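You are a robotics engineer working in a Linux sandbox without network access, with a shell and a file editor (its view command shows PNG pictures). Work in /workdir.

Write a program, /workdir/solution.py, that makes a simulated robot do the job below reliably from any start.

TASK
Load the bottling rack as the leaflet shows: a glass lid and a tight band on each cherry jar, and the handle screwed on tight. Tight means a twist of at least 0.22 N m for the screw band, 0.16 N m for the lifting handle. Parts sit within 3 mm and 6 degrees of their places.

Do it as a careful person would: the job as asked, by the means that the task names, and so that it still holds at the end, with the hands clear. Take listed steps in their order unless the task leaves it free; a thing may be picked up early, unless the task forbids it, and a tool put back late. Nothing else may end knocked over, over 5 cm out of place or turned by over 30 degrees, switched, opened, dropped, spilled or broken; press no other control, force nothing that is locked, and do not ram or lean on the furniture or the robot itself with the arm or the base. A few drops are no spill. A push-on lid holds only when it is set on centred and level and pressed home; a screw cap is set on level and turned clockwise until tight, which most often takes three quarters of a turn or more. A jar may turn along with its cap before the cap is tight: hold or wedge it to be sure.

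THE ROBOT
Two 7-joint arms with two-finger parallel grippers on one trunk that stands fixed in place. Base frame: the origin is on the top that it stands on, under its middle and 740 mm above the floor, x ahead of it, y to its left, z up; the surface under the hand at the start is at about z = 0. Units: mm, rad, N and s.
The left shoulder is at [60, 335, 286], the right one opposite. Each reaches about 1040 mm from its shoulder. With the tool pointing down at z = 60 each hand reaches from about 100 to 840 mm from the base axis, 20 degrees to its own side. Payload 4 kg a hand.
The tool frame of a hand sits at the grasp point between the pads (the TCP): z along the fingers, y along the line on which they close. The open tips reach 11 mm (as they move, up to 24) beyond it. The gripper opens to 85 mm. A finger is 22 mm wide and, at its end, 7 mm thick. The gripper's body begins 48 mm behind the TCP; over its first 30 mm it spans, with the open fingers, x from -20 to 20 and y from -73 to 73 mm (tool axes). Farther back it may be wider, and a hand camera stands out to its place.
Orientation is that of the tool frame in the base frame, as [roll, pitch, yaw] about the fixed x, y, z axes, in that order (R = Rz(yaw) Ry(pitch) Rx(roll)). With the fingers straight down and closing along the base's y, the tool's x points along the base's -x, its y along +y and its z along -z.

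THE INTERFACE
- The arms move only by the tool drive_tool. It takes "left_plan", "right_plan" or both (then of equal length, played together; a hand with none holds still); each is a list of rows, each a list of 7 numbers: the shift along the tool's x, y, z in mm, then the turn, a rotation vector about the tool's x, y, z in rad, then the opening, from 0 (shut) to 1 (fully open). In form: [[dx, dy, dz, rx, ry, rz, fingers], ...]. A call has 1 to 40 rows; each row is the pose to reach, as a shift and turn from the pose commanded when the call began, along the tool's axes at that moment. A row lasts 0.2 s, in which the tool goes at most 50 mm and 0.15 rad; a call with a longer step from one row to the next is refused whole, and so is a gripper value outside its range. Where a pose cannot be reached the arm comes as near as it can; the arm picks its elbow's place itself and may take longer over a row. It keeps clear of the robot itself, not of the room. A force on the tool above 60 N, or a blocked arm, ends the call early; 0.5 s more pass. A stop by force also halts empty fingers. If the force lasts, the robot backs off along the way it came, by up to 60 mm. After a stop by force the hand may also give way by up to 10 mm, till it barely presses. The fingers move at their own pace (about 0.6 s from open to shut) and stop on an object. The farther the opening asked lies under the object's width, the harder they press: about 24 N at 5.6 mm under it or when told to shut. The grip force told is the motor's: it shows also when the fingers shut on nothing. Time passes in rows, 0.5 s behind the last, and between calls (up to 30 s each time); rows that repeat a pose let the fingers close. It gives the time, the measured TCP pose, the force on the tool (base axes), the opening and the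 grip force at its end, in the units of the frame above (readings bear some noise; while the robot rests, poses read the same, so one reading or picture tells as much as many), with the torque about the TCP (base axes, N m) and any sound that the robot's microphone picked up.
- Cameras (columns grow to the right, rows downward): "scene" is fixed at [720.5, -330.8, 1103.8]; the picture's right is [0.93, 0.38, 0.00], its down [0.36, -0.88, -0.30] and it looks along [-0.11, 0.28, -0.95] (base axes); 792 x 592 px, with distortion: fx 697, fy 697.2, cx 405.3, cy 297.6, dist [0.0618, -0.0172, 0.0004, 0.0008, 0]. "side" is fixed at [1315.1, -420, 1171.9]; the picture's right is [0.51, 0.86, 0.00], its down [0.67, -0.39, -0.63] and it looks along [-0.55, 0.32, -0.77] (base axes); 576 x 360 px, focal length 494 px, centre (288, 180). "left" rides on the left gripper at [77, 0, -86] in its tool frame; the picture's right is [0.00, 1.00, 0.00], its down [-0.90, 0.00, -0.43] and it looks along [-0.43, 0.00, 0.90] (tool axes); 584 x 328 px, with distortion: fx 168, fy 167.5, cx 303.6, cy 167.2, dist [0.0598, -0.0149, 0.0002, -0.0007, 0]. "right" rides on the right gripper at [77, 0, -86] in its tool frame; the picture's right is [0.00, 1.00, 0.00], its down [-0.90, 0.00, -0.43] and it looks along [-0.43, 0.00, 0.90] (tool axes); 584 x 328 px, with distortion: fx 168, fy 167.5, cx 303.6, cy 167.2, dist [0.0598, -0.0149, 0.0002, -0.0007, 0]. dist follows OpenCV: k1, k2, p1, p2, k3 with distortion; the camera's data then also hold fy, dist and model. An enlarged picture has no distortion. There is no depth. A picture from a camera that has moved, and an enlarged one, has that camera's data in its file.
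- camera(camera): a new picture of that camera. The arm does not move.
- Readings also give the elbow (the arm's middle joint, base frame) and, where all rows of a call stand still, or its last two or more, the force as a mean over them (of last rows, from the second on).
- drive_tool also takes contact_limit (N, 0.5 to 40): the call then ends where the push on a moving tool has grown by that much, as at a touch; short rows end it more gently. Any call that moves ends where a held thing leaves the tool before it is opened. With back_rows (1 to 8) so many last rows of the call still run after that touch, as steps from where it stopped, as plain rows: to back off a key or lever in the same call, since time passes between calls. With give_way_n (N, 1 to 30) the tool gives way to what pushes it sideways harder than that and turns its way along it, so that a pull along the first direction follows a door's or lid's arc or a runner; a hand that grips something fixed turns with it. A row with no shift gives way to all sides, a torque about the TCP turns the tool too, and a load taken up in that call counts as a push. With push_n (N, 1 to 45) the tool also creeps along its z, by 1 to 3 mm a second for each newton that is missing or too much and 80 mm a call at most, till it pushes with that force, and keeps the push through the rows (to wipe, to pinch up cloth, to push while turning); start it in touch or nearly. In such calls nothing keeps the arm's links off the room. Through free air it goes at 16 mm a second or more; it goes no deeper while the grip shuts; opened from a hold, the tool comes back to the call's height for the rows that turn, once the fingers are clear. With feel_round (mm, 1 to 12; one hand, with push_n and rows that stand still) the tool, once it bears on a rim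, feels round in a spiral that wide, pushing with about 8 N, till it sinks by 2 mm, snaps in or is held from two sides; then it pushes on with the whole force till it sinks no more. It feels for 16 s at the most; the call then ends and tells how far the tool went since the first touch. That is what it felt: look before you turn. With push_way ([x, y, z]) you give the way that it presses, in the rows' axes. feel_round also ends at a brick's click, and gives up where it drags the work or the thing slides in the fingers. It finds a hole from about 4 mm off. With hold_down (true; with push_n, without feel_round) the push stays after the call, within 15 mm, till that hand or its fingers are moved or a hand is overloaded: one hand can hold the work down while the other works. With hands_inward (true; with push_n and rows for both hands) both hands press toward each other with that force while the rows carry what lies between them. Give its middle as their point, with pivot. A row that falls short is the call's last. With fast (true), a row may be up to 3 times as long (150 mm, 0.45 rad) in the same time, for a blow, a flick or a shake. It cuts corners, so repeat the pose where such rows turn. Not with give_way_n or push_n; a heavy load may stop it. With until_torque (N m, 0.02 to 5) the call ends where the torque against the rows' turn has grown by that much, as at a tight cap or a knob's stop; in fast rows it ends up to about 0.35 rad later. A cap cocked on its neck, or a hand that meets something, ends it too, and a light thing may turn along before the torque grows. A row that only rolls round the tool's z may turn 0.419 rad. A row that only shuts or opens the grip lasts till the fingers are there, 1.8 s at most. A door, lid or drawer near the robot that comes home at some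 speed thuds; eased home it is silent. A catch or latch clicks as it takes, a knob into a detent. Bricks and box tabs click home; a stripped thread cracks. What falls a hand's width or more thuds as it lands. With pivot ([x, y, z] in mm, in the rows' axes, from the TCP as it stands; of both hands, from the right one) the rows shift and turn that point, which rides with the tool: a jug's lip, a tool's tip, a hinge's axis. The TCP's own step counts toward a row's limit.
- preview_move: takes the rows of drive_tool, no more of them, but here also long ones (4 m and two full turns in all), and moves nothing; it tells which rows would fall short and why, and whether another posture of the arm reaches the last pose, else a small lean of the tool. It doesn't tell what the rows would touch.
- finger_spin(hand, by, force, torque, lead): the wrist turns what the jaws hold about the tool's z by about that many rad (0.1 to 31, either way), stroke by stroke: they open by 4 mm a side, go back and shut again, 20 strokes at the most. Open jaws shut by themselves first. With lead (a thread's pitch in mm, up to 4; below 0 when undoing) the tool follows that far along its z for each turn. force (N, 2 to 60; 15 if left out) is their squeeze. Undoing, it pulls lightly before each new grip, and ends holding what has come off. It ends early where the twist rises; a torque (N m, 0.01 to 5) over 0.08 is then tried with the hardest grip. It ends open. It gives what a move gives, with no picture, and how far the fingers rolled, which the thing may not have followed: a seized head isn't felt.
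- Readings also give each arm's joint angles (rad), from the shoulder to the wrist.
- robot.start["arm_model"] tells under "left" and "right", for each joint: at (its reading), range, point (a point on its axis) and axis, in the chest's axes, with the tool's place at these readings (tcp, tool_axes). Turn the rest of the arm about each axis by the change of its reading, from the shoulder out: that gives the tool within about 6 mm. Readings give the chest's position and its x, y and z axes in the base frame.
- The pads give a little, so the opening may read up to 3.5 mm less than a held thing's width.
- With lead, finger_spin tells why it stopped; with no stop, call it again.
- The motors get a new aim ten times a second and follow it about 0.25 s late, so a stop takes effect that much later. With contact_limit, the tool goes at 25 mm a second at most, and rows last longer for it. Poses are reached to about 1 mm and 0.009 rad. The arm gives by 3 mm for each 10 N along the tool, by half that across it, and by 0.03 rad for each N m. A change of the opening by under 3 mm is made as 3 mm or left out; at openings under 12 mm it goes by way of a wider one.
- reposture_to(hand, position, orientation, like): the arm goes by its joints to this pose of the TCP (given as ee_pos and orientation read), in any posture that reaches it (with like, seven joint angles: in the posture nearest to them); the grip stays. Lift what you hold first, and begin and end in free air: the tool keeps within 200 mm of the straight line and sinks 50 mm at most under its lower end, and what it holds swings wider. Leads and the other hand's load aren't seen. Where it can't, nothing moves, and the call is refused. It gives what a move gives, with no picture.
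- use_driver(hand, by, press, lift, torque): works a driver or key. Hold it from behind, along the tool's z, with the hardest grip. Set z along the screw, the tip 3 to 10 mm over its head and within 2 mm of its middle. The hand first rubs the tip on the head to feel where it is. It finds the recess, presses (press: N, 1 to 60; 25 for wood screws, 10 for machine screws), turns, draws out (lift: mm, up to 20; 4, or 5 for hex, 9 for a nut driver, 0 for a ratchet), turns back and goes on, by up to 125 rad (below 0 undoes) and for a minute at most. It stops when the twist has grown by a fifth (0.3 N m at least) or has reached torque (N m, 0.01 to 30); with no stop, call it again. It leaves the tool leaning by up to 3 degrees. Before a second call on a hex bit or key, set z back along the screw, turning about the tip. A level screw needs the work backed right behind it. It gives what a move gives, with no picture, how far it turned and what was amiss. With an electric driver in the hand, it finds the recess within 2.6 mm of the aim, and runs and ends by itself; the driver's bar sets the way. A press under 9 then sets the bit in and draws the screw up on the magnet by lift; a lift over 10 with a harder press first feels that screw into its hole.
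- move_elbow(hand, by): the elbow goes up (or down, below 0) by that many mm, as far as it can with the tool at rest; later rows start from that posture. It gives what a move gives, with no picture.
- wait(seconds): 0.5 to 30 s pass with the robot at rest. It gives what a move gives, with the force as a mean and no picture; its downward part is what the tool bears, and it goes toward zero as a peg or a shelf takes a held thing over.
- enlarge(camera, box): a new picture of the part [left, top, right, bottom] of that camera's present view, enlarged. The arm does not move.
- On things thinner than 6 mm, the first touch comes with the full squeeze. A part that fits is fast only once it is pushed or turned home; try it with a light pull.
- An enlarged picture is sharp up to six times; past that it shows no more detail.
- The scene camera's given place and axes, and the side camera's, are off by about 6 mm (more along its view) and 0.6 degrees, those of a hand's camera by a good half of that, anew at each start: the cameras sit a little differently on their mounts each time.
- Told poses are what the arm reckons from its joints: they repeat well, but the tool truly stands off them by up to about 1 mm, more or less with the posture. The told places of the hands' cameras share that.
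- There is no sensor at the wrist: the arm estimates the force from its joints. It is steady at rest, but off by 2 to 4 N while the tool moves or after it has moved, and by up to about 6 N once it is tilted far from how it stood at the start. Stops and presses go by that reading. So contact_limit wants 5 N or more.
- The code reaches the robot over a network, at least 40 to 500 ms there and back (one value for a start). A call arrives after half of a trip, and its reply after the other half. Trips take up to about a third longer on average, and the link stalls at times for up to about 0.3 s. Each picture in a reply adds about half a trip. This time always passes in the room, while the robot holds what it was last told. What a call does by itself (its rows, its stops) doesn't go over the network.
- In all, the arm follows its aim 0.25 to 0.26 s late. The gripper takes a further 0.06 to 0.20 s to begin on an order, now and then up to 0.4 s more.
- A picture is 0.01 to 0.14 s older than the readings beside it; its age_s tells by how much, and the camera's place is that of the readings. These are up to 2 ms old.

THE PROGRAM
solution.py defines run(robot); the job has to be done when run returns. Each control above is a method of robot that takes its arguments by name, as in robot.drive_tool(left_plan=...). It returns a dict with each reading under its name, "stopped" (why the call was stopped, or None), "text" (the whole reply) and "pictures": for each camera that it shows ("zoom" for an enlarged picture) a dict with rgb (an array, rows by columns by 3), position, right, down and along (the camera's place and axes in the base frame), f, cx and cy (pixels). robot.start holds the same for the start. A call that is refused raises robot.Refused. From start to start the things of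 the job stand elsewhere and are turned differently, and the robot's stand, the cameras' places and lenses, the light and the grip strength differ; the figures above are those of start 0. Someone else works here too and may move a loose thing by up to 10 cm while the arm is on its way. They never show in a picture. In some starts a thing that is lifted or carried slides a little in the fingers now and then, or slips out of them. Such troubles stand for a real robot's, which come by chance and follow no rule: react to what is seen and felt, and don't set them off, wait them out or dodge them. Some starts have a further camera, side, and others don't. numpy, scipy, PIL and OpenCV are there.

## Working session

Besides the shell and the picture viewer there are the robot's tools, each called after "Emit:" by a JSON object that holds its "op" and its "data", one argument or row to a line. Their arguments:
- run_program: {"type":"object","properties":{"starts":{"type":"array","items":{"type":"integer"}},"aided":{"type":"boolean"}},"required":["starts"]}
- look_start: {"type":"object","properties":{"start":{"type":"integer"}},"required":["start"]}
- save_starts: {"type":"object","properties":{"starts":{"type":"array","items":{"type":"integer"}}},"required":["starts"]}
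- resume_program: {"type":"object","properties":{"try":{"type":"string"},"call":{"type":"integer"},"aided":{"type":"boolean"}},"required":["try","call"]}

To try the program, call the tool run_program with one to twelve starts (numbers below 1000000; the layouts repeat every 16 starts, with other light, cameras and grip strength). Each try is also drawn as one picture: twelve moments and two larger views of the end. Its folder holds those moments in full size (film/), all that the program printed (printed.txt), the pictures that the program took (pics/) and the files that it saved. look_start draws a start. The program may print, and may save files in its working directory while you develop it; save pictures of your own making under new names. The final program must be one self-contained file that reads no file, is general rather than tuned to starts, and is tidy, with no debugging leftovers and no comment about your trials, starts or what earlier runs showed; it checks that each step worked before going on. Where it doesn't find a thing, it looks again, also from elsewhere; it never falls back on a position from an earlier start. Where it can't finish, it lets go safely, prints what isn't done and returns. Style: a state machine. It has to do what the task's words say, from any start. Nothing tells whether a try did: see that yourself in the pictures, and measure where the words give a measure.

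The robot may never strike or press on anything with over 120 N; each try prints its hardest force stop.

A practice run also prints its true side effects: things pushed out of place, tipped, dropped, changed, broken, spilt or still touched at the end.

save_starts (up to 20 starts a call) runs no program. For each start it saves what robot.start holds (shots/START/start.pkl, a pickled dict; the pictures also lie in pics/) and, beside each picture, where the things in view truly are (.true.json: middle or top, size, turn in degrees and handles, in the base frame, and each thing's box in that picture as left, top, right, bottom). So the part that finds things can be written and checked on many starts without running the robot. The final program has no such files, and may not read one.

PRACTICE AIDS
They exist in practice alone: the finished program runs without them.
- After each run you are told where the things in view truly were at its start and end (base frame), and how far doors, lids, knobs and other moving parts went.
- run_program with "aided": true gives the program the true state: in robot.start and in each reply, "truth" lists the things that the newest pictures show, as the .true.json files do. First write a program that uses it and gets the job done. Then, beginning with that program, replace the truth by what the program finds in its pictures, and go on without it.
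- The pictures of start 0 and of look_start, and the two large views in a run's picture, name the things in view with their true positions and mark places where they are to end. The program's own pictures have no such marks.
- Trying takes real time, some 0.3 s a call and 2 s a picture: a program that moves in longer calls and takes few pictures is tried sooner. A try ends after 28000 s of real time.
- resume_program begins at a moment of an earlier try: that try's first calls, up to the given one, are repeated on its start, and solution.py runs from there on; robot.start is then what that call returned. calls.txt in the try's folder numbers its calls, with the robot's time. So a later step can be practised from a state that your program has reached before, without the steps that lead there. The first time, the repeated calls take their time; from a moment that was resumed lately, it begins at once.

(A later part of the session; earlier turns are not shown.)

```bash
cd /workdir; cat src/c_motion.py
```

```text
# ------------------------------------------------------------------------------- free space

FULL_OPENING = 85.0


def finger_reach(width):
    """How far the finger tips stand out beyond the TCP at an opening."""
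    return np.sqrt(57.15 ** 2 - (width / 2 - 5.7) ** 2) - 32.75


def hand_boxes(width):
    """Fingers, links and camera as boxes (x range, y range, z range) in the tool frame."""
    half, tip = width / 2, finger_reach(width)
    span = max(67, half + 32.5)
    fingers = [((-11, 11), (half, half + 7.5), (tip - 38, tip)),
               ((-11, 11), (half, half + 13.5), (tip - 42, tip - 7)),
               ((-14, 14), (half, half + 29), (tip - 60, tip - 40))]
    return fingers + [(x, (-y[1], -y[0]), z) for x, y, z in fingers] + [
        ((-20, 20), (-span, span), (-95, -40)), ((-56, -30), (-18, 18), (-123, -80)),
        ((62, 100), (-14, 14), (-120, -80)), ((38, 82), (-46, 46), (-190, -130))]


@lru_cache(None)
def hand_cloud(width):
    """Points on the hand's surface in the tool frame, densest at the finger tips."""
    clouds = [ring(39 if z > -150 else 48, z, 20) for z in range(-85, -360, -22)]
    for box in hand_boxes(width):
        spacing = 5 if box[2][1] > 0 else 12 if box[2][0] > -130 else 30
        points = corners(*(np.linspace(a, b, int((b - a) / spacing) + 2) for a, b in box))
        clouds.append(points[(points[:, :, None] == np.array(box)).any(axis=(1, 2))])
    return np.concatenate(clouds)


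@lru_cache(None)
def thing_cloud(kind):
    """Points on the outside of a thing, in its frame."""
    points = np.concatenate(outline(kind))
    if kind is RACK:
        edge = np.linspace(-80, 80, 17)
        points = np.r_[corners(edge, (-80, 80), (0,)), corners((-80, 80), edge, (0,))]
    return np.r_[points, ring(min(kind.radius, kind.width / 2), 0)]


class Terrain:
    """The height of whatever stands at each place of the table."""
    CELL = 2.0
    ORIGIN = np.array([-250.0, -850.0])
    SHAPE = (700, 850)
    TRUNK = ((0, 0, 55), (60, 330, 55), (60, -330, 55))

    def __init__(self, things):
        grid = np.zeros(self.SHAPE, np.float32)
        solids = [solid for thing in things for solid in thing.solids()]
        solids += [ring(radius, 330) + (x, y, 0) for x, y, radius in self.TRUNK]
        for solid in sorted(solids, key=lambda points: points[:, 2].max()):
            cells = np.rint((solid[:, :2] - self.ORIGIN) / self.CELL).astype(np.int32)
            cv2.fillConvexPoly(grid, cv2.convexHull(cells[:, ::-1].copy()), solid[:, 2].max())
        self.grids = {0: grid}

    def gap(self, points, margin):
        """The least height of points (..., n, 3) over all that stands within the margin."""
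        if margin not in self.grids:
            size = 2 * int(margin / self.CELL) + 1
            disc = cv2.getStructuringElement(cv2.MORPH_ELLIPSE, (size, size))
            self.grids[margin] = cv2.dilate(self.grids[0], disc)
        cells = np.rint((points[..., :2] - self.ORIGIN) / self.CELL).astype(int)
        cells = np.clip(cells, 0, np.array(self.SHAPE) - 1)
        return (points[..., 2] - self.grids[margin][cells[..., 0], cells[..., 1]]).min(axis=-1)

    def crowding(self, cloud, poses):
        """A cost for how close the cloud comes to the things; infinite where it meets one."""
        points = np.concatenate([carried(pose, cloud) for pose in poses])
        for margin, cost in ((14, 0.0), (8, 0.5), (4, 2.0), (0, 5.0)):
            if self.gap(points, margin) > 1:
                return cost
        return np.inf

    def route(self, arm, cloud, start, goal, roll, gap, step, floor):
        """Tool poses from start to goal that pass over or round the things, low down."""
        a, b = start[:3, 3], goal[:3, 3]
        length = apart(start, goal)
        leans = lean(start), lean(goal)
        count = int(max(length / step, (abs(roll) + norm(leans[1] - leans[0])) / 0.13)) + 2
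        shares = np.linspace(0, 1, 2 * count + 1)
        turns = np.array([turn(*(leans[0] + share * (leans[1] - leans[0])))
                          @ turn(z=heading(start) + share * roll) @ FLIP for share in shares])
        clouds = cloud @ turns[:, :3, :3].transpose(0, 2, 1)
        aside = np.cross(UP, b - a) / max(length, 1)
        ways = []
        for bow in (0, -40, 40, -80, 80, -140, 140):
            if abs(bow) > 0.6 * length:
                continue
            points = a + np.outer(shares, b - a) + np.outer(bow * np.sin(np.pi * shares), aside)
            points[:, 2] = max(min(a[2], b[2]), floor)
            points[:, 2] += np.maximum(gap - self.gap(clouds + points[:, None], 14), 0)
            points[:, 2] = np.maximum(points[:, 2], arm.lowest(points, turns[:, :3, 2]))
            points[[0, -1], 2] = np.maximum(points[[0, -1], 2], (a[2], b[2]))
            run = np.r_[0, np.cumsum(norm(np.diff(points[:, :2], axis=0), axis=1))]
            away = np.maximum(np.abs(run - run[:, None]) - 15, 0)
            z = (points[:, 2] - away).max(axis=1)
            points[:, 2] = np.minimum(np.maximum.accumulate(z),
                                      np.maximum.accumulate(z[::-1])[::-1])
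            strides = norm(np.diff(np.r_[[a], points, [b]], axis=0), axis=1)
            heights = np.r_[points[:, 2], b[2]] - min(a[2], b[2])
            ways.append((strides @ (1 + heights / 40), points))
        turns[:, :3, 3] = min(ways, key=lambda way: way[0])[1]
        return [turns[0], *turns[::2], goal]


def in_steps(start, path, step, swing=0.14):
    """The path with poses put in between, so that no stride is longer than asked."""
    poses = []
    for a, b in zip([start, *path], path):
        stride, spin = b[:3, 3] - a[:3, 3], rotation_vector(inv(a) @ b)
        count = int(max(norm(stride) / step, norm(spin) / swing)) + 1
        poses += [shift(*stride * k / count) @ a @ turn(*spin * k / count)
                  for k in range(1, count + 1)]
    return poses


def as_rows(start, poses, opening):
    """Rows for the tool drive; their rotation vectors run on smoothly past half a turn."""
    rows, last = [], np.zeros(3)
    for move in inv(start) @ np.array(poses):
        spin = rotation_vector(move)
        last = min(spin, spin * (1 - TAU / max(norm(spin), 1e-9)) if spin.any() else spin,
                   key=lambda option: norm(option - last))
        rows.append([float(value) for value in (*move[:3, 3], *last, opening)])
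    return rows


# ------------------------------------------------------------------------------- arms

class Link:
    """Calls the robot and keeps its newest readings."""

    def __init__(self, robot):
        self.robot = robot
        self.readings = dict(robot.start)

    def call(self, name, **arguments):
        try:
            reply = getattr(self.robot, name)(**arguments)
        except self.robot.Refused as refusal:
            raise Setback(f"{name} was refused: {refusal}") from refusal
        self.readings.update(reply)
        return reply


class Arm:
    """One arm with its hand: its kinematics and its basic moves."""
    REST = np.array([-0.6, 0.03, 0.0, 1.66, 0.0, 1.45, 0.0])
    WRIST = 309.5

    def __init__(self, link, side):
        self.link, self.side = link, side
        start = link.robot.start
        model = {key: np.array(value) for key, value in start["arm_model"][side].items()}
        self.chest = shift(*start["chest position"])
        self.chest[:3, :3] = np.array(start["chest axes"]).T
        self.tool = shift(*model["tcp"])
        self.tool[:3, :3] = model["tool_axes"].T
        self.zero, self.limits = model["at"], model["range"]
        self.axes, self.pivots = model["axis"], model["point"]
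        self.cross = np.array([np.cross(np.eye(3), axis) for axis in self.axes])
        self.shoulder = carried(self.chest, self.pivots[1])
        self.roll_sign = np.sign(self.axes[6] @ self.tool[:3, 2])
        self.rest = self.forward(self.REST)[0]
        self.opening = min(self.width / FULL_OPENING, 1.0)

    def reading(self, name):
        return np.array(self.link.readings[f"{self.side}_{name}"], float)

    @property
    def pose(self):
        pose = shift(*self.reading("ee_pos"))
        pose[:3, :3] = Rotation.from_euler("xyz", self.reading("orientation")).as_matrix()
        return pose

    @property
    def joints(self):
        return self.reading("joint angles")

    @property
    def width(self):
        return float(self.reading("grip_width"))

    @property
    def twist(self):
        """The torque against a clockwise turn of the tool, in N m."""
        return -self.reading("ft_torque") @ self.pose[:3, 2]

    @property
    def resting(self):
        return norm(self.pose[:3, 3] - self.rest[:3, 3]) < 30 and (
            np.abs(self.joints - self.REST)[[1, 3, 4, 5, 6]].max() < 0.4)

    @property
    def cramped(self):
        """Whether the elbow has swung far round or the wrist is near to flipping over."""
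        joints = self.joints
        return not self.resting and (abs(joints[4]) > 1.3 or joints[5] < 0.35)

    def forward(self, joints):
        """The tool's pose, and each joint's axis and pivot."""
        angles = (joints - self.zero)[:, None, None]
        links = np.tile(np.eye(4), (7, 1, 1))
        links[:, :3, :3] += np.sin(angles) * self.cross
        links[:, :3, :3] += (1 - np.cos(angles)) * (self.cross @ self.cross)
        links[:, :3, 3] = self.pivots - np.einsum("kij,kj->ki", links[:, :3, :3], self.pivots)
        frames = np.array(list(itertools.accumulate([self.chest, *links], np.matmul))[1:])
        axes = np.einsum("kij,kj->ki", frames[:, :3, :3], self.axes)
        pivots = np.einsum("kij,kj->ki", frames[:, :3, :3], self.pivots) + frames[:, :3, 3]
        return frames[-1] @ self.tool, axes, pivots

    def solids(self):
        """Convex point sets that enclose the arm with its hand."""
        pivots = self.forward(self.joints)[2]
        spine = [(*self.shoulder[:2], 0), *pivots[[1, 3, 5]], carried(self.pose, (0, 0, -30))]
        ball = np.r_[ring(72, 0, 8), ring(42, 58, 4), ring(42, -58, 4)]
        return [np.r_[ball + a, ball + b] for a, b in zip(spine, spine[1:])]

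    def follow(self, joints, path):
        """The joint angles after a path, or None if it leads to a limit or a bad posture."""
        for goal in in_steps(self.forward(joints)[0], path, 50):
            before = joints
            for _ in range(8):
                pose, axes, pivots = self.forward(joints)
                error = np.r_[(goal[:3, 3] - pose[:3, 3]) / 1000,
                              0.3 * rotation_vector(goal[:3, :3] @ pose[:3, :3].T)]
                if norm(error) < 1e-3:
                    break
                slope = np.r_[np.cross(axes, pose[:3, 3] - pivots).T / 1000, 0.3 * axes.T]
                joints = joints + slope.T @ np.linalg.solve(
                    slope @ slope.T + 1e-4 * np.eye(6), error)
            else:
                return None
            room = np.minimum(joints - self.limits[:, 0], self.limits[:, 1] - joints)
            if (room.min() < 0.1 or joints[1] < -0.3 or pivots[3, 2] < 330
                    or np.abs(joints - before).max() > 0.6):
                return None
        return joints

    def strain(self, *poses):
        """A cost for poses near the ends of the arm's reach; infinite beyond them."""
        spans = [norm(carried(pose, (0, 0, -self.WRIST)) - self.shoulder) for pose in poses]
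        if max(spans) > 718 or min(spans) < 282:
            return np.inf
        return (max(0, max(spans) - 660) / 40) ** 2 + (max(0, 400 - min(spans)) / 60) ** 2

    def lowest(self, points, axes):
        """The least heights of the TCP over points at which the wrist clears the shoulder."""
        level = norm((points - self.WRIST * axes - self.shoulder)[:, :2], axis=1)
        rise = np.sqrt(np.maximum(295 ** 2 - level ** 2, 0))
        return np.where(rise > 0, self.shoulder[2] + rise + self.WRIST * axes[:, 2], 0)

    def roll_between(self, joints, start, goal):
        """The change of heading from start to goal that keeps the last joint in its range."""
        bearings = [np.arctan2(*(pose[:2, 3] - self.shoulder[:2])[::-1]) for pose in (start, goal)]
        swing = wrapped(bearings[1] - bearings[0])
        wound = -self.roll_sign * joints[6]
        return wrapped(wound + heading(goal) - heading(start) - swing) - wound + swing

    def can_follow(self, path):
        """Whether the robot itself finds the whole path in reach."""
        poses = in_steps(self.pose, path, 60, 0.4)
        picks = np.unique(np.linspace(0, len(poses) - 1, 40).round().astype(int))
        rows = as_rows(self.pose, [poses[k] for k in picks], self.opening)
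        reply = self.link.call("preview_move", **{f"{self.side}_plan": rows})
        return "fall short" not in reply["text"]

    def drive(self, rows, **options):
        """Play rows; gives the reason if they were stopped."""
        return self.link.call("drive_tool", **{f"{self.side}_plan": rows}, **options)["stopped"]

    def move(self, path, step=45, opening=None):
        """Go along a path through free air."""
        if opening is not None:
            self.opening = min(opening / FULL_OPENING, 1.0)
        poses = in_steps(self.pose, path, step) + [path[-1]]
        while poses:
            rows = as_rows(self.pose, poses[:40], self.opening)
            rows = list(itertools.takewhile(lambda r: norm(r[3:6]) < 2.95, rows))
            stopped = self.drive(rows)
            if stopped:
                raise Setback(f"the {self.side} arm was stopped: {stopped}")
            if norm(self.pose[:3, 3] - poses[len(rows) - 1][:3, 3]) > 10:
                raise Setback(f"the {self.side} arm fell short")
            del poses[:len(rows)]

    def feel_to(self, goal, limit):
        """Go slowly toward a pose till a touch; gives the distance that is left."""
        poses = in_steps(self.pose, [goal], max(4, norm(goal[:3, 3] - self.pose[:3, 3]) / 35))
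        stopped = self.drive(as_rows(self.pose, poses, self.opening), contact_limit=limit)
        if stopped and "as much as was asked" not in stopped:
            raise Setback(f"the {self.side} arm was stopped: {stopped}")
        return norm(goal[:3, 3] - self.pose[:3, 3])

    def grip(self, width):
        """Open the fingers to a width, or shut them."""
        self.opening = min(width / FULL_OPENING, 1.0)
        self.drive([[0.0] * 6 + [self.opening]] * 2)

    def roll(self, angle, lead=0.0, rate=0.4, **options):
        """Roll about the tool's z, clockwise for a tool that points down, following a thread.

        Gives the angle that the tool rolled and the reason if it was stopped."""
        count = int(abs(angle) / rate) + 1
        before, joint = self.pose, self.joints[6]
        stopped = self.drive([[0.0, 0.0, float(part * lead / TAU), 0.0, 0.0, float(part),
                               self.opening] for part in np.linspace(0, angle, count + 1)[1:]],
                             **options)
        guess = (self.joints[6] - joint) * self.roll_sign * 1.2
        return guess + wrapped(heading(before) - heading(self.pose) - guess), stopped

    def room_to_roll(self, sense):
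        """The angle that the tool can roll from here in the sense +1 or -1."""
        joints, pose, angle = self.joints, self.pose, 0.0
        while angle < TAU:
            joints = self.follow(joints, [pose @ turn(z=sense * (angle + 0.2))])
            if joints is None or abs(joints[6]) > 2.8 and joints[6] * sense * self.roll_sign > 0:
                break
            angle += 0.2
        return angle

    def reset_posture(self):
        """Go by the joints to the rest posture; only from high up."""
        angles = Rotation.from_matrix(self.rest[:3, :3]).as_euler("xyz")
        self.link.call("reposture_to", hand=self.side, position=self.rest[:3, 3].tolist(),
                       orientation=angles.tolist(), like=self.REST.tolist())
```

```bash
cd /workdir; cat src/d_plan.py
```

```text
# ------------------------------------------------------------------------------- planning

PLAY = 12           # the fingers open this much wider than a thing
LIFT = 16           # a thing that cannot sag is raised this far before it travels
HOVER = 9           # and stops this far over its seat
FIRST_TURN = 0.9    # takes a screwed part into its thread
MOST_LEAN = np.radians(62)


@dataclass(frozen=True)
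class Grip:
    """Where the pads meet a thing."""
    width: float
    height: float           # on the thing's axis, where a point of the pads lies:
    depth: float = 4.5      # this far behind their tips
    side: float = 0         # and this far off their middle
    heading: float = 0      # of the first side from which it is taken
    least_pitch: float = 0

    def hold(self, angle, pitch=0.0):
        """The tool's pose in the thing's frame, for a heading and a lean about the pads' axis."""
        return (turn(z=self.heading + angle) @ shift(z=self.height) @ turn(y=pitch) @ FLIP
                @ shift(self.side, 0, self.depth - finger_reach(self.width)))


# The grips on each kind of thing, the best first.
GRIPS = {
    JAR: [Grip(width, height, 10, heading=angle)
          for width, angle in ((JAR.width, 0), (58, TAU / 12)) for height in (33, 43, 24)],
    LID: [Grip(LID.width, height, side=side)
          for height, side in ((10, 0), (10, 8), (10, -8), (6.5, 8), (6.5, -8))],
    BAND: [Grip(BAND.width, 10.5, side=side) for side in (0, 8, -8)],
    HANDLE: [Grip(HANDLE.width, 102.5)] + [
        Grip(8, 60, side=side, heading=TAU / 4, least_pitch=0.65) for side in (0, 8, -8)],
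    RACK: [Grip(RACK.width, 18, heading=TAU / 4)]}

# The leans at which a part may be let go on the board. A lid or band drops flat from them,
# but for a band that is stood on its side, to be taken again.
ON_ITS_SIDE = TAU / 4
RESTS = {LID: (0, 0.17, 0.35, 0.7, 1.05, 1.3), BAND: (0, 0.17, 0.35, 0.7, ON_ITS_SIDE)}


@dataclass
class Plan:
    """How one thing is taken and where it is set down."""
    arm: Arm
    thing: Thing
    hold: np.ndarray            # the tool's pose in the thing's frame
    width: float                # between the pads
    goal: np.ndarray = None     # the thing's pose when it is set down
    place: int = None           # on the rack; None for a free spot
    cost: float = 0.0

    @property
    def kind(self):
        return self.thing.kind

    @property
    def grasp(self):
        return self.thing.pose @ self.hold

    @property
    def release(self):
        return self.goal @ self.hold

    @property
    def hover(self):
        if self.place is None:
            return shift(z=HOVER) @ self.release
        return self.goal @ shift(z=HOVER + self.kind.entry - self.kind.seat) @ self.hold

    @property
    def arrival(self):
        """Where the way ends: high enough for a thing that has sagged."""
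        return shift(z=self.kind.sag) @ self.hover

    @property
    def load(self):
        """Points on the hand and on the thing that it holds, sagged or not, in the tool frame."""
        cloud = thing_cloud(self.kind)
        return np.r_[hand_cloud(self.width),
                     carried(inv(self.hold), np.r_[cloud, cloud - self.kind.sag * UP])]

    def drawn_back(self, tool, gap=45):
        """The pose behind a tool pose at which the finger tips clear the thing by a gap."""
        top = carried(inv(self.hold), thing_cloud(self.kind))[:, 2].min()
        return tool @ shift(z=top - finger_reach(self.width) - gap)


def plain_hold(kind, angle=0.0):
    return GRIPS[kind][0].hold(angle)


def headings(kind):
    return np.arange(kind.sides) * TAU / kind.sides


def best_spots(spots):
    return spread(spots, lambda spot: spot[0], 5, lambda a, b: apart(a[1], b[1]) < 40)


class Planner:
    """Chooses the arm, the grasp, the place and the way."""

    def __init__(self, world, arms):
        self.world, self.arms = world, arms
        self.failed = []    # tool poses at which a grasp has come to nothing

    def terrain(self, without=None, place=None):
        """The terrain but for one thing and for what sits at one place of the rack."""
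        world = self.world
        things = [thing for thing in world.fixtures() + world.loose if thing is not without]
        return Terrain(things + world.fitted(but=place))

    def has_the_table(self, arm):
        return all(other.resting for other in self.arms if other is not arm)

    def travel(self, arm, joints, goal, terrain, load=None):
        """The way to a tool pose and the joint angles at its end, or None for both.

        An empty hand keeps high up while a part lies where it is not known."""
        start = arm.forward(joints)[0]
        roll = arm.roll_between(joints, start, goal)
        if load is None:
            hand = np.r_[hand_cloud(FULL_OPENING), hand_cloud(55), hand_cloud(20)[::3]]
            path = terrain.route(arm, hand, start, goal, roll, gap=25, step=45,
                                 floor=170 if self.world.lacks_parts else 0)
        else:
            path = terrain.route(arm, load, start, goal, roll, gap=11, step=30, floor=0)
        joints = arm.follow(joints, path)
        return (None, None) if joints is None else (path, joints)

    def hand_cost(self, plan, tool, terrain):
        """A cost for taking or leaving a plan's thing at a tool pose."""
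        back = plan.drawn_back(tool)
        strain = plan.arm.strain(tool, back)
        if strain == np.inf:
            return strain
        between = shift(*(back[:3, 3] - tool[:3, 3]) / 3) @ tool
        cloud = np.r_[hand_cloud(plan.width), hand_cloud(plan.width + PLAY)]
        return strain + terrain.crowding(cloud, (tool, between, back))

    def grasps(self, thing, terrain, grips, pitches):
        """Plans without a goal, one for each way to take the thing."""
        plans = []
        for (rank, grip), angle, pitch in itertools.product(
                enumerate(grips), headings(thing.kind), pitches):
            hold = grip.hold(angle, pitch)
            tool = thing.pose @ hold
            if abs(pitch) < grip.least_pitch or tilt(tool @ FLIP) > MOST_LEAN:
                continue
            cost = 0.7 * min(rank, 2) + 3 * abs(pitch) + 1.5 * tilt(tool @ FLIP) + 4 * sum(
                apart(tool, other) < 15 and norm(rotation_vector(inv(tool) @ other)) < 0.4
                for other in self.failed)
            for arm in self.arms:
                plan = Plan(arm, thing, hold, grip.width)
                plan.cost = cost + self.hand_cost(plan, tool, terrain)
                if plan.cost < np.inf:
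                    roll = arm.roll_between(arm.joints, arm.pose, tool)
                    wound = abs(roll - arm.roll_sign * arm.joints[6])
                    plan.cost += 0.4 * abs(roll) + max(0, wound - 2) + 1.5 * arm.resting
                    plans.append(plan)
        return spread(plans, lambda plan: plan.cost, 24, lambda a, b: (
            a.arm is b.arm and norm(rotation_vector(inv(a.hold) @ b.hold)) < 0.33
            and abs(a.hold[2, 3] - b.hold[2, 3]) < 8))

    def plain_grasps(self, thing, terrain):
        """The grasps along a part's axis."""
        grips = [grip for grip in GRIPS[thing.kind] if not grip.side and not grip.heading]
        return self.grasps(thing, terrain, grips, [0.0])

    def with_goal(self, plan, goal, place, terrain):
        """The plan completed by a goal."""
        plan = replace(plan, goal=goal, place=place)
        roll = wrapped(heading(plan.release) - heading(plan.grasp))
        plan.cost += 0.6 * abs(roll) + self.hand_cost(plan, plan.release, terrain)
        return plan

    def carry(self, plan, joints, terrain):
        """The way from a grasp to over the goal, if the arm can finish from there."""
        arm = plan.arm
        lifted = shift(z=LIFT + 1.6 * plan.kind.sag) @ arm.forward(joints)[0]
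        joints = arm.follow(joints, [lifted])
        if joints is None:
            return None
        path, joints = self.travel(arm, joints, plan.arrival, terrain, plan.load)
        if path is None:
            return None
        screwed = plan.kind.pitch and plan.place is not None
        last = plan.release @ turn(z=FIRST_TURN if screwed else 0)
        if arm.follow(joints, [plan.release, last, plan.drawn_back(last)]) is None:
            return None
        return [lifted, *path]

    def first_feasible(self, plans, terrain):
        """The cheapest plan that the arm can carry out from where it is."""
        surroundings = self.terrain()
        arrivals, tries = {}, Counter()
        for plan in sorted((p for p in plans if p.cost < np.inf), key=lambda p: p.cost):
            arm, key = plan.arm, (plan.arm, id(plan.hold))
            if key not in arrivals:
                way, joints = self.travel(arm, arm.joints, plan.drawn_back(plan.grasp),
                                          surroundings)
                arrivals[key] = way, arm.follow(joints, [plan.grasp]) if way else None
            way, joints = arrivals[key]
            tries[key] += 1
            if joints is None or tries[key] > 12:
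                continue
            onward = self.carry(plan, joints, terrain)
            if onward and (not self.has_the_table(arm)
                           or arm.can_follow([*way, plan.grasp, *onward, plan.release])):
                return plan
        return None

    def fitting(self, thing):
        """A plan that takes a flat-lying part straight to a place on the rack."""
        if tilt(thing.pose) > FLAT:
            return None
        world, kind, terrain = self.world, thing.kind, self.terrain(without=thing)
        grasps = self.plain_grasps(thing, terrain)
        angles = headings(kind)[::max(1, kind.sides // 8)]
        for place in sorted(world.places_for(kind),
                            key=lambda place: -apart(world.seat(place, 0), thing.pose)):
            if terrain.gap(carried(world.seat(place, kind.entry + 5), thing_cloud(kind)), 0) < 0:
                continue
            seat, beside = world.seat(place, kind.seat), self.terrain(thing, place)
            plan = self.first_feasible([self.with_goal(grasp, seat @ turn(z=angle), place, beside)
                                        for grasp in grasps for angle in angles], terrain)
            if plan:
                return plan
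        return None

    def retaking(self, thing, place):
        """A plan that takes hold of a screwed part where it sits on the rack."""
        terrain = self.terrain(place=place)
        return self.first_feasible([self.with_goal(grasp, thing.pose, place, terrain)
                                    for grasp in self.plain_grasps(thing, terrain)], terrain)

    def board_spots(self, border, spacing):
        points = corners(*(np.arange(border - half, half - border + 1, spacing)
                           for half in BOARD_HALF), (BOARD.height,))
        return [upright(point) for point in carried(self.world.board.pose, points)]

    def free_spots(self, thing):
        """Clear, flat spots on the board from which the part can be taken to the rack."""
        world, kind = self.world, thing.kind
        terrain = Terrain([other for other in world.things() if other not in (thing, world.board)])
        seats = [world.seat(place, kind.seat) @ plain_hold(kind)
                 for place in world.places_for(kind) or range(STUD)]
        to_rack = {arm: min(map(arm.strain, seats)) for arm in self.arms}
        room = kind.radius + (8 if tilt(thing.pose) < TOPPLED else 25)
        disc = np.concatenate([ring(radius, 5, 24) for radius in np.linspace(0, room, 5)])
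        spots = []
        for spot in self.board_spots(40, 15):
            tool = spot @ plain_hold(kind)
            cost = terrain.crowding(disc, [spot]) + min(
                arm.strain(tool, shift(z=70) @ tool) + to_rack[arm] for arm in self.arms)
            if cost < np.inf and apart(spot, thing.pose) > 30:
                spots.append((2 * cost + apart(spot, thing.pose) / 60
                              + apart(spot, world.rack.pose) / 150, spot))
        return best_spots(spots)

    def rack_spots(self):
        """Clear spots on the board where the rack stands on all its feet."""
        world, rack = self.world, self.world.rack
        terrain = Terrain([thing for thing in world.things() if thing not in (rack, world.board)])
        plate = corners(*[np.linspace(-84, 84, 15)] * 2, (5,))
        spots = []
        for spot in self.board_spots(88, 10):
            spot = spot @ turn(z=heading(rack.pose))
            cost = terrain.crowding(plate, [spot])
            if cost < np.inf and world.inside_board(carried(spot, RACK_FEET)).min() > 8:
                spots.append((cost + apart(spot, rack.pose) / 30, spot))
        return best_spots(spots)

    def settings(self, grasp, spots, terrain):
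        """Plans that set a grasped thing on the spots, upright or at least more so than it is."""
        kind, hold, pose = grasp.kind, grasp.hold, grasp.thing.pose
        pitch, plans = tilt(hold @ FLIP), []
        rolls = ((0,) if kind is RACK else (0, -0.7, 0.7) if tilt(pose) < TOPPLED
                 else np.arange(8) * TAU / 8)
        for rest in RESTS.get(kind, (0,)):
            if not -0.01 < pitch - rest < MOST_LEAN or rest > max(0.36, tilt(pose) - 0.5):
                continue
            leaning = grounded(kind, turn(*-rest * np.sign(hold[2, 0]) * hold[:3, 1]))
            for (cost, spot), roll in itertools.product(spots, rolls):
                goal = upright(spot[:3, 3], heading(pose) + roll) @ leaning
                plans.append(self.with_goal(grasp, goal, None, terrain))
                plans[-1].cost += cost + 4 * rest + 2 * max(pitch - rest - 0.6, 0)
        return plans

    def staging(self, thing):
        """A plan that moves a thing to a spot where it lies flat and in good reach."""
        kind, terrain = thing.kind, self.terrain(without=thing)
        spots = self.rack_spots() if kind is RACK else self.free_spots(thing)
        most = 0 if kind is RACK else 5 if tilt(thing.pose) < TOPPLED else 15 if kind.round else 6
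        grasps = self.grasps(thing, terrain, GRIPS[kind],
                             np.radians(10) * np.arange(-most, most + 1))
        return self.first_feasible(
            [plan for grasp in grasps for plan in self.settings(grasp, spots, terrain)], terrain)
```

```bash
cd /workdir; cat src/e_job.py
```

```text
# ------------------------------------------------------------------------------- the job

class State(Enum):
    SURVEY = auto()
    SEARCH = auto()
    CHOOSE = auto()
    APPROACH = auto()
    GRASP = auto()
    CARRY = auto()
    SET_DOWN = auto()
    TIGHTEN = auto()
    LET_GO = auto()
    RECOVER = auto()
    INSPECT = auto()
    FINISH = auto()


class Job:
    """The state machine: each state is a method that gives the next state."""
    SETBACKS = 16
    STEPS = 420
    SEARCHES = 3

    def __init__(self, robot):
        self.link = Link(robot)
        self.arms = [Arm(self.link, side) for side in ("right", "left")]
        self.world = World()
        self.planner = Planner(self.world, self.arms)
        self.eyes = Eyes(self.link, self.arms, self.world)
        self.plan = None
        self.at_work = False    # the hand is down at a thing
        self.holding = False    # and carries it
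        self.in_doubt = False   # things may have moved since the last survey
        self.tight = set()      # the places where a band or the handle has come tight
        self.count = Counter()

    def run(self):
        state = State.SURVEY
        while state is not State.FINISH:
            try:
                state = getattr(self, state.name.lower())()
            except Setback as setback:
                print(f"{state.name.lower()}: {setback}")
                self.count["setbacks"] += 1
                state = State.RECOVER
            self.count["steps"] += 1
            if self.count["setbacks"] > self.SETBACKS or self.count["steps"] > self.STEPS:
                state = State.FINISH
        self.finish()

    # Moves that several states share.

    def go(self, arm, goal, opening=None):
        """Take the empty hand to a pose."""
        path, _ = self.planner.travel(arm, arm.joints, goal, self.planner.terrain())
        if path is None:
            raise Setback(f"the {arm.side} arm has no way to its next pose")
        arm.move(path, opening=opening)

    def park(self, arm):
        """Take an empty hand aside and bring its arm into the rest posture."""
        if arm.resting:
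            return
        pose, terrain = arm.pose, self.planner.terrain()
        inward = arm.shoulder[:2] + (pose[:2, 3] - arm.shoulder[:2]) * 400 / norm(
            pose[:2, 3] - arm.shoulder[:2])
        for goal in (arm.rest, upright((*inward, arm.rest[2, 3]), heading(pose)) @ FLIP):
            path, _ = self.planner.travel(arm, arm.joints, goal, terrain)
            if path and arm.can_follow(path):
                arm.move(path, opening=FULL_OPENING)
                break
        else:
            arm.move([shift(z=max(0, arm.rest[2, 3] - pose[2, 3])) @ pose])
        if not arm.resting:
            arm.reset_posture()

    def take_turn(self, arm):
        """Clear the table for one arm."""
        for other in self.arms:
            if other is not arm:
                self.park(other)

    def views(self, arm, point, stations):
        """Take the hand in turn to those stations round a point that it can reach.

        A station is a heading from the arm's own, a height and a distance to the side."""
        bearing = np.arctan2(*(point[:2] - arm.shoulder[:2])[::-1])
        terrain = self.planner.terrain()
        for angle, height, side in stations:
            goal = upright((*point[:2], height), bearing + angle) @ FLIP @ shift(-25, side)
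            goal[2, 3] += max(25 - terrain.gap(carried(goal, hand_cloud(FULL_OPENING)), 30), 0)
            path, _ = self.planner.travel(arm, arm.joints, goal, terrain)
            if path and arm.can_follow(path):
                arm.move(path, opening=FULL_OPENING)
                yield

    def calibrate(self, arm):
        """Find how the hand's camera sits, from views of the rack all round."""
        self.take_turn(arm)
        stations = (-1.9, 130, 35), (0, 230, 0), (0, 120, 0), (1.9, 130, -35)
        self.eyes.calibrate(arm, self.views(arm, self.world.rack.pose[:3, 3], stations))

    def grips(self):
        return abs(self.plan.arm.width - self.plan.kind.width + 0.5) < 3.5

    def check_hold(self):
        if not self.grips():
            raise Setback(f"the {self.plan.kind.name} is not in the fingers")

    def is_slack(self, place):
        stack = self.world.stacks[place]
        return bool(stack and stack[-1].pitch) and place not in self.tight

    def free_hand(self):
        """Lower what the working hand holds till it bears, open and draw back."""
        plan, holding, self.holding = self.plan, self.holding, False
        if plan is None or not self.at_work:
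            return
        arm = plan.arm
        if holding and arm.width > 5:
            arm.feel_to(shift(z=-130) @ arm.pose, 8)
        if arm.width < plan.kind.width + PLAY - 2:
            arm.grip(plan.kind.width + PLAY)
        self.at_work = False
        arm.move([drawn_back(arm.pose, plan.kind)], step=25)

    # The states.

    def survey(self):
        """With both arms aside, find everything on the table."""
        for arm in self.arms:
            if self.world.rack is None and arm.pose[2, 3] < arm.rest[2, 3] - 40:
                arm.move([shift(z=arm.rest[2, 3] - arm.pose[2, 3]) @ arm.pose])
            self.park(arm)
        self.eyes.survey()
        self.in_doubt = False
        return State.CHOOSE if self.eyes.sees_all else State.SEARCH

    def search(self):
        """Look for what the scene camera misses with the hands, from places over the table."""
        self.count["searches"] += 1
        for arm in self.arms:
            if not self.eyes.sees_all:
                self.eyes.search(arm)
        for arm, distance in itertools.product(self.arms, (300, 600)):
            if not self.eyes.sees_all and self.count["searches"] <= self.SEARCHES:
                self.take_turn(arm)
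                point = np.array([distance, arm.shoulder[1] / 3, 0])
                for _ in self.views(arm, point, [(0, 330, 0)]):
                    self.eyes.search(arm)
        if not self.eyes.rack_seen:
            raise Setback("the rack is not in sight")
        return State.CHOOSE

    def choose(self):
        """Plan the next move that the leaflet asks for."""
        world, planner = self.world, self.planner
        kind, places = world.next_step()
        if self.in_doubt:
            return State.SURVEY
        if kind is None:
            return State.INSPECT
        for arm in self.arms:
            if arm.cramped:
                self.park(arm)
        if not any(world.stacks) and not world.is_flat(world.rack.pose):
            self.plan = planner.staging(world.rack, [])
            if self.plan:
                return State.APPROACH
        busy = [arm for arm in self.arms if not arm.resting]
        parts = [thing for thing in world.loose if thing.kind is kind]
        parts.sort(key=lambda thing: apart(thing.pose, world.rack.pose) + sum(
            min(200, 100 * arm.strain(thing.pose @ hold_on(kind, 0))) for arm in busy))
        for thing in parts:
            self.plan = planner.fitting(thing, places) or planner.staging(thing, places)
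            if self.plan:
                return State.APPROACH
        raise Setback(f"no {kind.name} can be reached" if parts else f"no {kind.name} is in sight")

    def approach(self):
        """Go before the thing and look where exactly it is."""
        plan, arm = self.plan, self.plan.arm
        if not self.planner.has_the_table(arm):
            self.take_turn(arm)
            return State.CHOOSE
        if not self.eyes.cameras[arm].calibrated:
            self.calibrate(arm)
            return State.CHOOSE
        self.go(arm, drawn_back(plan.grasp, plan.kind), opening=plan.kind.width + PLAY)
        planned, was_flat = plan.grasp, tilt(plan.thing.pose) <= FLAT
        self.eyes.look_at(arm, plan.thing, 16)
        terrain = self.planner.terrain(without=plan.thing)
        if (norm(plan.grasp[:3, 3] - planned[:3, 3]) > 20 or tilt(inv(planned) @ plan.grasp) > 0.2
                or was_flat != (tilt(plan.thing.pose) <= FLAT)
                or self.planner.hand_cost(arm, plan.grasp, plan.kind, terrain) == np.inf):
            return State.CHOOSE
        return State.GRASP

    def grasp(self):
        plan, arm = self.plan, self.plan.arm
        over = plan.grasp @ shift(z=-(plan.kind.height - plan.kind.tip + 8))
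        self.at_work = True
        arm.move([over], step=25)
        self.eyes.look_at(arm, plan.thing, 4)
        for _ in range(2):
            left = arm.feel_to(plan.grasp, 9)
            if left < 2:
                break
        else:
            raise Setback(f"the fingers met something {left:.0f} mm before the grasp")
        arm.grip(0)
        self.check_hold()
        self.holding = True
        return State.CARRY

    def carry(self):
        plan, arm = self.plan, self.plan.arm
        path = self.planner.carry(plan, arm.joints, self.planner.terrain(without=plan.thing))
        if path is None:
            raise Setback(f"there is no way to carry the {plan.kind.name}")
        arm.move(path, step=30)
        self.check_hold()
        return State.SET_DOWN

    def aim(self):
        """Look how the thing sits in the hand and where its seat is, and hover over that."""
        plan, arm = self.plan, self.plan.arm
        for _ in range(3):
            if plan.kind is not RACK:
                plan.hold = self.eyes.look_in_hand(arm, plan.kind, plan.hold)
            if plan.place is not None:
                held = Thing(plan.kind, arm.pose @ inv(plan.hold))
                seat = self.eyes.look_at_seat(arm, held, plan.place)
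                angle = heading(held.pose) - heading(seat)
                if not plan.kind.round:
                    angle -= wrapped(angle, TAU / plan.kind.sides)
                plan.goal = seat @ turn(z=angle)
            error = inv(arm.pose) @ plan.hover
            arm.move([plan.hover], step=15)
            self.check_hold()
            if plan.place is None or norm(error[:3, 3]) < 5 and tilt(error) < 0.06:
                return

    def set_down(self):
        """Lower the thing till it bears, and make sure that it went in."""
        plan, arm = self.plan, self.plan.arm
        for _ in range(3):
            self.aim()
            if plan.place is None:
                arm.feel_to(shift(z=-4) @ plan.release, 12 if plan.kind is RACK else 7)
                return State.LET_GO
            for limit in (8, 8, 12):
                proud = arm.feel_to(plan.goal @ shift(z=-5) @ plan.hold, limit) - 5
                if proud < 2:
                    break
            self.check_hold()
            if proud < 2.5:
                return State.TIGHTEN if plan.kind.pitch else State.LET_GO
            print(f"the {plan.kind.name} stands {proud:.0f} mm proud of its seat")
            arm.move([plan.hover], step=15)
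        raise Setback(f"the {plan.kind.name} doesn't go into its seat")

    def regrip(self, axis, turned):
        """Open, roll back as far as the wrist goes and take the part again, centred."""
        plan, arm, kind = self.plan, self.plan.arm, self.plan.kind
        arm.grip(FULL_OPENING if kind is HANDLE else kind.width + PLAY)
        depth = min(kind.pitch * turned / TAU, kind.seat - kind.home)
        angle = heading(inv(axis) @ arm.pose)
        centred = axis @ shift(z=-depth) @ hold_on(kind, angle)
        arm.move([centred])
        back = arm.room_to_roll(-1)
        if kind is HANDLE:
            back -= back % np.pi
        if back:
            arm.roll(-back)
        arm.move([centred @ turn(z=-back)])
        arm.grip(0)
        self.check_hold()

    def tighten(self):
        """Turn a band or the handle clockwise, stroke by stroke, till it is tight."""
        plan, arm, kind = self.plan, self.plan.arm, self.plan.kind
        axis, start = plan.goal, arm.pose
        self.holding = False
        self.world.loose.remove(plan.thing)
        self.world.stacks[plan.place].append(kind)
        arm.move([axis @ shift(z=-kind.pitch * angle / TAU) @ turn(z=-angle) @ inv(axis) @ start
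                  for angle in np.linspace(0, FIRST_TURN, 8)[1:]])
        turned = FIRST_TURN
        free_run = (kind.seat - kind.home) / kind.pitch * TAU - 0.7
        while turned < free_run:
            self.regrip(axis, turned)
            stroke = min(arm.room_to_roll(1), free_run - turned + 0.01)
            if stroke < 0.01:
                raise Setback("the wrist has no room to turn")
            turned += arm.roll(stroke, kind.pitch)[0]
        tight = self.twist_band() if kind is BAND else self.twist_handle(axis, turned)
        if not tight:
            raise Setback(f"the {kind.name} doesn't come tight")
        self.tight.add(plan.place)
        return State.LET_GO

    def twist_band(self):
        arm = self.plan.arm
        for _ in range(2):
            reply = self.link.call("finger_spin", hand=arm.side, by=5.0, force=30, torque=0.33,
                                   lead=1.5)
            arm.opening = min(arm.width / FULL_OPENING, 1.0)
            if "rose to the torque" in (reply["stopped"] or ""):
                return True
        return False

    def twist_handle(self, axis, turned):
        arm, limit = self.plan.arm, turned + 2 * TAU
        while turned < limit:
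            if arm.room_to_roll(1) < 1.2:
                self.regrip(axis, turned)
            slack = arm.twist
            angle, stopped = arm.roll(min(arm.room_to_roll(1) - 0.3, 2), HANDLE.pitch, rate=0.07,
                                      until_torque=0.4)
            turned += angle
            for _ in range(5 if stopped else 0):
                if arm.twist - slack > 0.5 and arm.twist > 0.45:
                    return True
                turned += arm.roll(0.03)[0]
        return False

    def let_go(self):
        """Open, draw back and look whether the thing stands as it should."""
        plan, arm, world = self.plan, self.plan.arm, self.world
        plan.thing.pose = arm.pose @ inv(plan.hold)
        self.holding = False
        self.free_hand()
        if plan.place is None:
            position = plan.thing.pose[:3, 3]
            plan.thing.pose = upright((*position[:2], world.ground(position)),
                                      heading(plan.thing.pose))
            self.eyes.look_at(arm, plan.thing, 16)
            if plan.kind is RACK:
                self.calibrate(arm)
            return State.CHOOSE
        if plan.thing in world.loose:
            world.loose.remove(plan.thing)
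            world.stacks[plan.place].append(plan.kind)
        if not self.eyes.sits_right(arm, plan.place):
            raise Setback(f"the {plan.kind.name} doesn't sit in its place")
        return State.CHOOSE

    def recover(self):
        """Take back what is held, free the hand and look at everything anew."""
        plan, self.in_doubt = self.plan, True
        if self.holding and self.grips() and plan.goal is not plan.thing.pose:
            plan.goal, plan.place = plan.thing.pose, None
            return State.CARRY
        self.free_hand()
        return State.SURVEY

    def inspect(self):
        """With the hands clear, look the whole rack over."""
        for arm in self.arms:
            self.park(arm)
        self.eyes.survey()
        return State.FINISH if self.world.next_step()[0] is None else State.CHOOSE

    def finish(self):
        """Leave the hands empty and clear, and tell how far the job got."""
        for step in (self.free_hand, *(partial(self.park, arm) for arm in self.arms)):
            try:
                step()
            except Setback as setback:
                print(f"finish: {setback}")
        fitted = Counter(kind for stack in self.world.stacks for kind in stack)
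        lacking = [f"{kind.count - fitted[kind]} x {kind.name} not fitted" for kind in PARTS
                   if fitted[kind] < kind.count]
        lacking += [f"the {stack[-1].name} at place {place + 1} is not tight"
                    for place, stack in enumerate(self.world.stacks) if self.is_slack(place)]
        print("Not done: " + "; ".join(lacking) if lacking else "The rack is loaded.")


def run(robot):
    Job(robot).run()
```

```bash
cd /workdir; cat src/b_eyes.py
```

```text
# ------------------------------------------------------------------------------- cameras

def told_pose(data):
    axes = np.column_stack([data[axis] for axis in ("right", "down", "along")])
    return shift(*data["position"]) @ turn(*rotation_vector(axes))


class Camera:
    """The scene camera, or the one that rides on an arm."""

    def __init__(self, link, arms, arm=None):
        self.link, self.arms, self.arm = link, arms, arm
        self.name = arm.side if arm else "scene"
        self.lens = link.robot.start["pictures"][self.name]
        self.size = np.array(self.lens["rgb"].shape[1::-1])
        self.mount = Mount(inv(self.carrier) @ told_pose(self.lens))
        self.calibrated = False

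    @property
    def carrier(self):
        return self.arm.pose if self.arm else shift()

    def screens(self):
        """The parts of the robot that may be in the way."""
        solids = [solid for arm in self.arms if arm is not self.arm for solid in arm.solids()]
        solids.append(np.r_[ring(50, 0, 8), ring(50, 330, 8)])
        if self.arm:
            boxes = hand_boxes(self.arm.width)[:6]
            solids += [carried(self.arm.pose, corners(*box)) for box in boxes]
        return [planes(solid, 1.0) for solid in solids]

    def enlarged(self, centre, share):
        """A picture of a share of the view round a pixel."""
        half = self.size * np.clip(share, 1 / 6, 1) / 2
        centre = np.clip(centre, half, self.size - half)
        box = np.rint(np.r_[centre - half, centre + half]).astype(int).tolist()
        data = self.link.call("enlarge", camera=self.name, box=box)["pictures"]["zoom"]
        return Picture.of(data, self.carrier, self.mount, self.screens())

    def close_up(self, point, radius):
        """A picture of what lies within a radius of a point."""
        local = carried(inv(self.carrier @ self.mount.pose), point)
        ray, lens = local[:2] / max(local[2], 1), self.lens
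        bend = np.polyval([*lens.get("dist", (0, 0))[1::-1], 1], min(ray @ ray, 2.5))
        return self.enlarged(lens["f"] * bend * ray + (lens["cx"], lens["cy"]),
                             2 * radius * lens["f"] / max(local[2], 1) / self.size[1])

    def overview(self):
        """A sharp, levelled picture of the whole view."""
        return Picture.levelled([self.enlarged(self.size * spot, 0.38)
                                 for spot in itertools.product((0, 0.5, 1), repeat=2)], 2 / 3)


class Eyes:
    """Takes pictures and keeps the belief about the world up to date."""

    def __init__(self, link, arms, world):
        self.world, self.finder = world, Finder(world)
        self.scene = Camera(link, arms)
        self.cameras = {arm: Camera(link, arms, arm) for arm in arms}
        self.overview = None
        self.rack_seen = False
        self.lost = []      # parts that are no longer where they were last believed to be

    @property
    def sees_all(self):
        return self.rack_seen and self.world.leaflet and not self.world.lacks_parts

    def lose(self, thing):
        if thing in self.world.loose:
            self.world.loose.remove(thing)
            self.lost.append(thing)

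    def survey(self):
        """Find the things with the scene camera, or see whether they are still in their places."""
        world, known = self.world, self.world.rack is not None
        picture = self.overview = self.scene.overview()
        self.rack_seen = False
        picture = self.read(picture)
        if self.rack_seen and not known:
            self.finder.add_parts(picture)
        elif self.rack_seen:
            for thing in list(world.loose):
                if self.finder.near(picture, thing, 4)[0] < 0.8 * SURE[thing.kind]:
                    self.lose(thing)
            for place, stack in enumerate(world.stacks):
                if stack == [JAR, LID] and self.finder.is_open(picture, place):
                    self.lost.append(Thing(stack.pop(), world.seat(place, LID.home)))

    def search(self, arm):
        """Look for what is lacking in all that a hand's camera shows."""
        picture = self.read(self.cameras[arm].overview())
        if self.rack_seen:
            self.finder.add_parts(picture)

    def read(self, picture):
        """Find the leaflet, the board and the rack in a levelled picture, as far as they lack.

        Gives the picture with the leaflet for a screen."""
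        world = self.world

        def sure(kind, score, pose):
            return Thing(kind, pose) if score > SURE[kind] else None

        if not world.leaflet:
            world.leaflet = sure(LEAFLET, *find_leaflet(picture.reduced(3).blanked()))
        picture = picture.behind([world.leaflet] if world.leaflet else [])
        if not world.board:
            world.board = sure(BOARD, *find_board(picture.reduced(3).blanked()))
        if world.board and not self.rack_seen:
            rack = sure(RACK, *self.finder.rack(picture))
            if rack:
                world.rack, self.rack_seen = rack, True
        return picture

    def clues(self, kind):
        """Points near which a lacking part may lie, the likeliest first."""
        world = self.world
        picture = self.overview.behind([world.leaflet] if world.leaflet else [])
        clues = [(score, middle(kind, pose))
                 for score, pose in self.finder.sightings(picture, kind, fallen=True)]
        points = [middle(kind, thing.pose) for thing in self.lost[::-1] if thing.kind is kind]
        points.append(world.seat(STUD, 20 + kind.height / 3)[:3, 3])
        clues += [(0 if kind is JAR else SURE[kind] + 0.1, point) for point in points]
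        return [point for _, point in spread(clues, lambda clue: -clue[0], 7,
                                             lambda a, b: norm(a[1] - b[1]) < 22)]

    def examine(self, arm, kind, point, views):
        """Look from two views for a part that may lie anyhow near a point, or sit on the rack."""
        world = self.world
        pictures = [self.cameras[arm].close_up(point, extent(Thing(kind, shift())) + 30)
                    for _ in itertools.islice(views, 2)]
        score, pose = self.finder.anyhow(pictures, kind, point) if len(pictures) == 2 else (0, None)
        if score < 0.8 * SURE_ANYHOW[kind]:
            return
        for place in world.places_for(kind) if not kind.pitch else ():
            home = middle(kind, world.seat(place, kind.home))
            if norm(home - middle(kind, pose)) < 6 and self.sits_right(arm, kind, place):
                world.stacks[place].append(kind)
                return
        if score > SURE_ANYHOW[kind]:
            world.loose.append(Thing(kind, pose))

    def view(self, arm, point, radius, without=None):
        """A close-up with the things round about for screens, but for one."""
        things = [thing for thing in self.world.things() if thing is not without]
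        return self.cameras[arm].close_up(point, radius).behind(
            thing for thing in things if apart(thing.pose, shift(*point)) < thing.kind.radius + 150)

    def calibrate(self, arm, views):
        """Fit the hand's camera and the rack to pictures from several views of the rack."""
        world, camera = self.world, self.cameras[arm]
        pictures = [camera.close_up(middle(RACK, world.rack.pose), 120).behind(world.loose)
                    for _ in views]
        if len(pictures) < 2:
            raise Setback(f"the {arm.side} arm gets no good views of the rack")
        rack, mount = Thing(RACK, world.rack.pose, world.load()), camera.mount.pose
        rack.pose = self.finder.near(pictures[len(pictures) // 2], rack, 22)[1]
        leaning = not world.is_flat(rack.pose)
        for reach in (12, 3, 2):
            rack.pose = world.settled(rack.pose, leaning)
            sightings = [Sighting(picture, rack) for picture in pictures]
            adjust(sightings, [
                Freedom(camera.mount, (4, 4, 5, 0.005, 0.005, 0.0004), inv(mount) @ shift(*mount[:3, 3])),
                Freedom(rack, (10, 10, 0.01, 0.05, 0.05, 0.1) if leaning else LEVEL)], reach)
        if min(sighting.match() for sighting in sightings) < 0.7:
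            camera.mount.pose = mount
            raise Setback(f"the {arm.side} hand's camera doesn't find the rack")
        camera.calibrated = True
        if not self.scene.calibrated:
            self.align_scene(rack)
        world.rack.pose = rack.pose

    def align_scene(self, rack):
        """Correct the scene camera by where the rack truly is, and read its overview again."""
        world, picture = self.world, self.overview
        told, offset = picture.pose, shift(*(rack.pose - world.rack.pose)[:2, 3])
        picture.mount.pose = inv(picture.carrier) @ offset @ told
        world.board.pose = offset @ world.board.pose
        small = picture.behind(world.things()).reduced(2)
        for reach in (8, 2):
            adjust([Sighting(picture.behind(world.loose), rack),
                    Sighting(replace(small, rgb=greyness(small.rgb)), world.board)],
                   [Freedom(picture.mount, (3, 3, 10, 0.003, 0.003, 0.007)),
                    Freedom(world.board, LEVEL)], reach)
        self.scene.mount.pose = picture.pose @ inv(told) @ self.scene.mount.pose
        self.scene.calibrated = True
        for thing in world.loose + [world.leaflet] * bool(world.leaflet):
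            thing.pose = offset @ thing.pose
            score, pose = (0, None) if thing is world.leaflet else self.finder.near(picture, thing, 6)
            if score > SURE[thing.kind]:
                thing.pose = pose

    def look_at(self, arm, thing, reach):
        """Correct the pose of a thing before the hand; it keeps the side that it turns to it."""
        kind = thing.kind
        picture = self.view(arm, middle(kind, thing.pose), extent(thing) + reach / 2, without=thing)
        score, pose = self.finder.near(picture, thing, reach)
        if score < 0.8 * SURE[kind]:
            raise Setback(f"the {kind.name} is not where it was")
        thing.pose = turned_like(kind, pose, thing.pose)

    def look_in_hand(self, arm, kind, hold):
        """The tool's pose in the frame of the thing that it holds."""
        expected = arm.pose @ inv(hold)
        picture = self.cameras[arm].close_up(carried(expected, (0, 0, 0.55 * kind.height)),
                                             extent(Thing(kind, expected)) - 6)
        score, pose = find_in_hand(picture, kind, arm.pose, hold)
        if score < 0.25:
            raise Setback(f"the {kind.name} doesn't sit in the fingers as it should")
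        return inv(turned_like(kind, pose, expected)) @ arm.pose

    def look_at_seat(self, arm, held, place):
        """Where the held part is to be set on: in the rack, or on the jar as it stands there."""
        world, kind = self.world, held.kind
        picture = self.cameras[arm].close_up(world.seat(place, 0.7 * kind.seat)[:3, 3], 100)
        picture = picture.behind([held])
        rack = Thing(RACK, world.rack.pose, world.load())
        _, rack.pose = slid_over(picture, rack, grid(9, 1.5), 1.2)
        match, pose = fitted([picture], rack, (3, 3, 0.01, 0.0001, 0.0001, 0.05), shift(), 2)
        if match < 0.55:
            raise Setback("the rack is not where it was")
        world.rack.pose = pose
        if kind not in (LID, BAND):
            return world.seat(place, kind.seat)
        jar = Thing(JAR, world.seat(place, JAR.home), tuple(
            Thing(part, shift(z=part.home - JAR.home)) for part in world.stacks[place][1:]))
        match, pose = fitted([picture.behind(world.fitted(but=place))], jar,
                             (0.5, 0.5, 0.01, 0.0001, 0.0001, 0.02), shift(), 1.5)
        if match < 0.25:
            self.lost += [Thing(part, world.seat(place, part.home)) for part in world.stacks[place]]
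            world.stacks[place].clear()
            raise Setback("the jar is not in its pocket")
        return pose @ shift(z=kind.seat - JAR.home)

    def seated(self, arm, kind, place):
        """The pose of a part that sits squarely at a place of the rack, or None."""
        home = self.world.seat(place, kind.home)
        picture = self.cameras[arm].close_up(middle(kind, home), 75)
        score, pose = self.finder.seated(picture, kind, place)
        error = inv(home) @ pose
        sits = score > SURE[kind] + 0.1 and norm(error[:3, 3]) < 3.5 and tilt(error) < 0.1
        return pose if sits else None

    def sits_right(self, arm, kind, place):
        return self.seated(arm, kind, place) is not None
```

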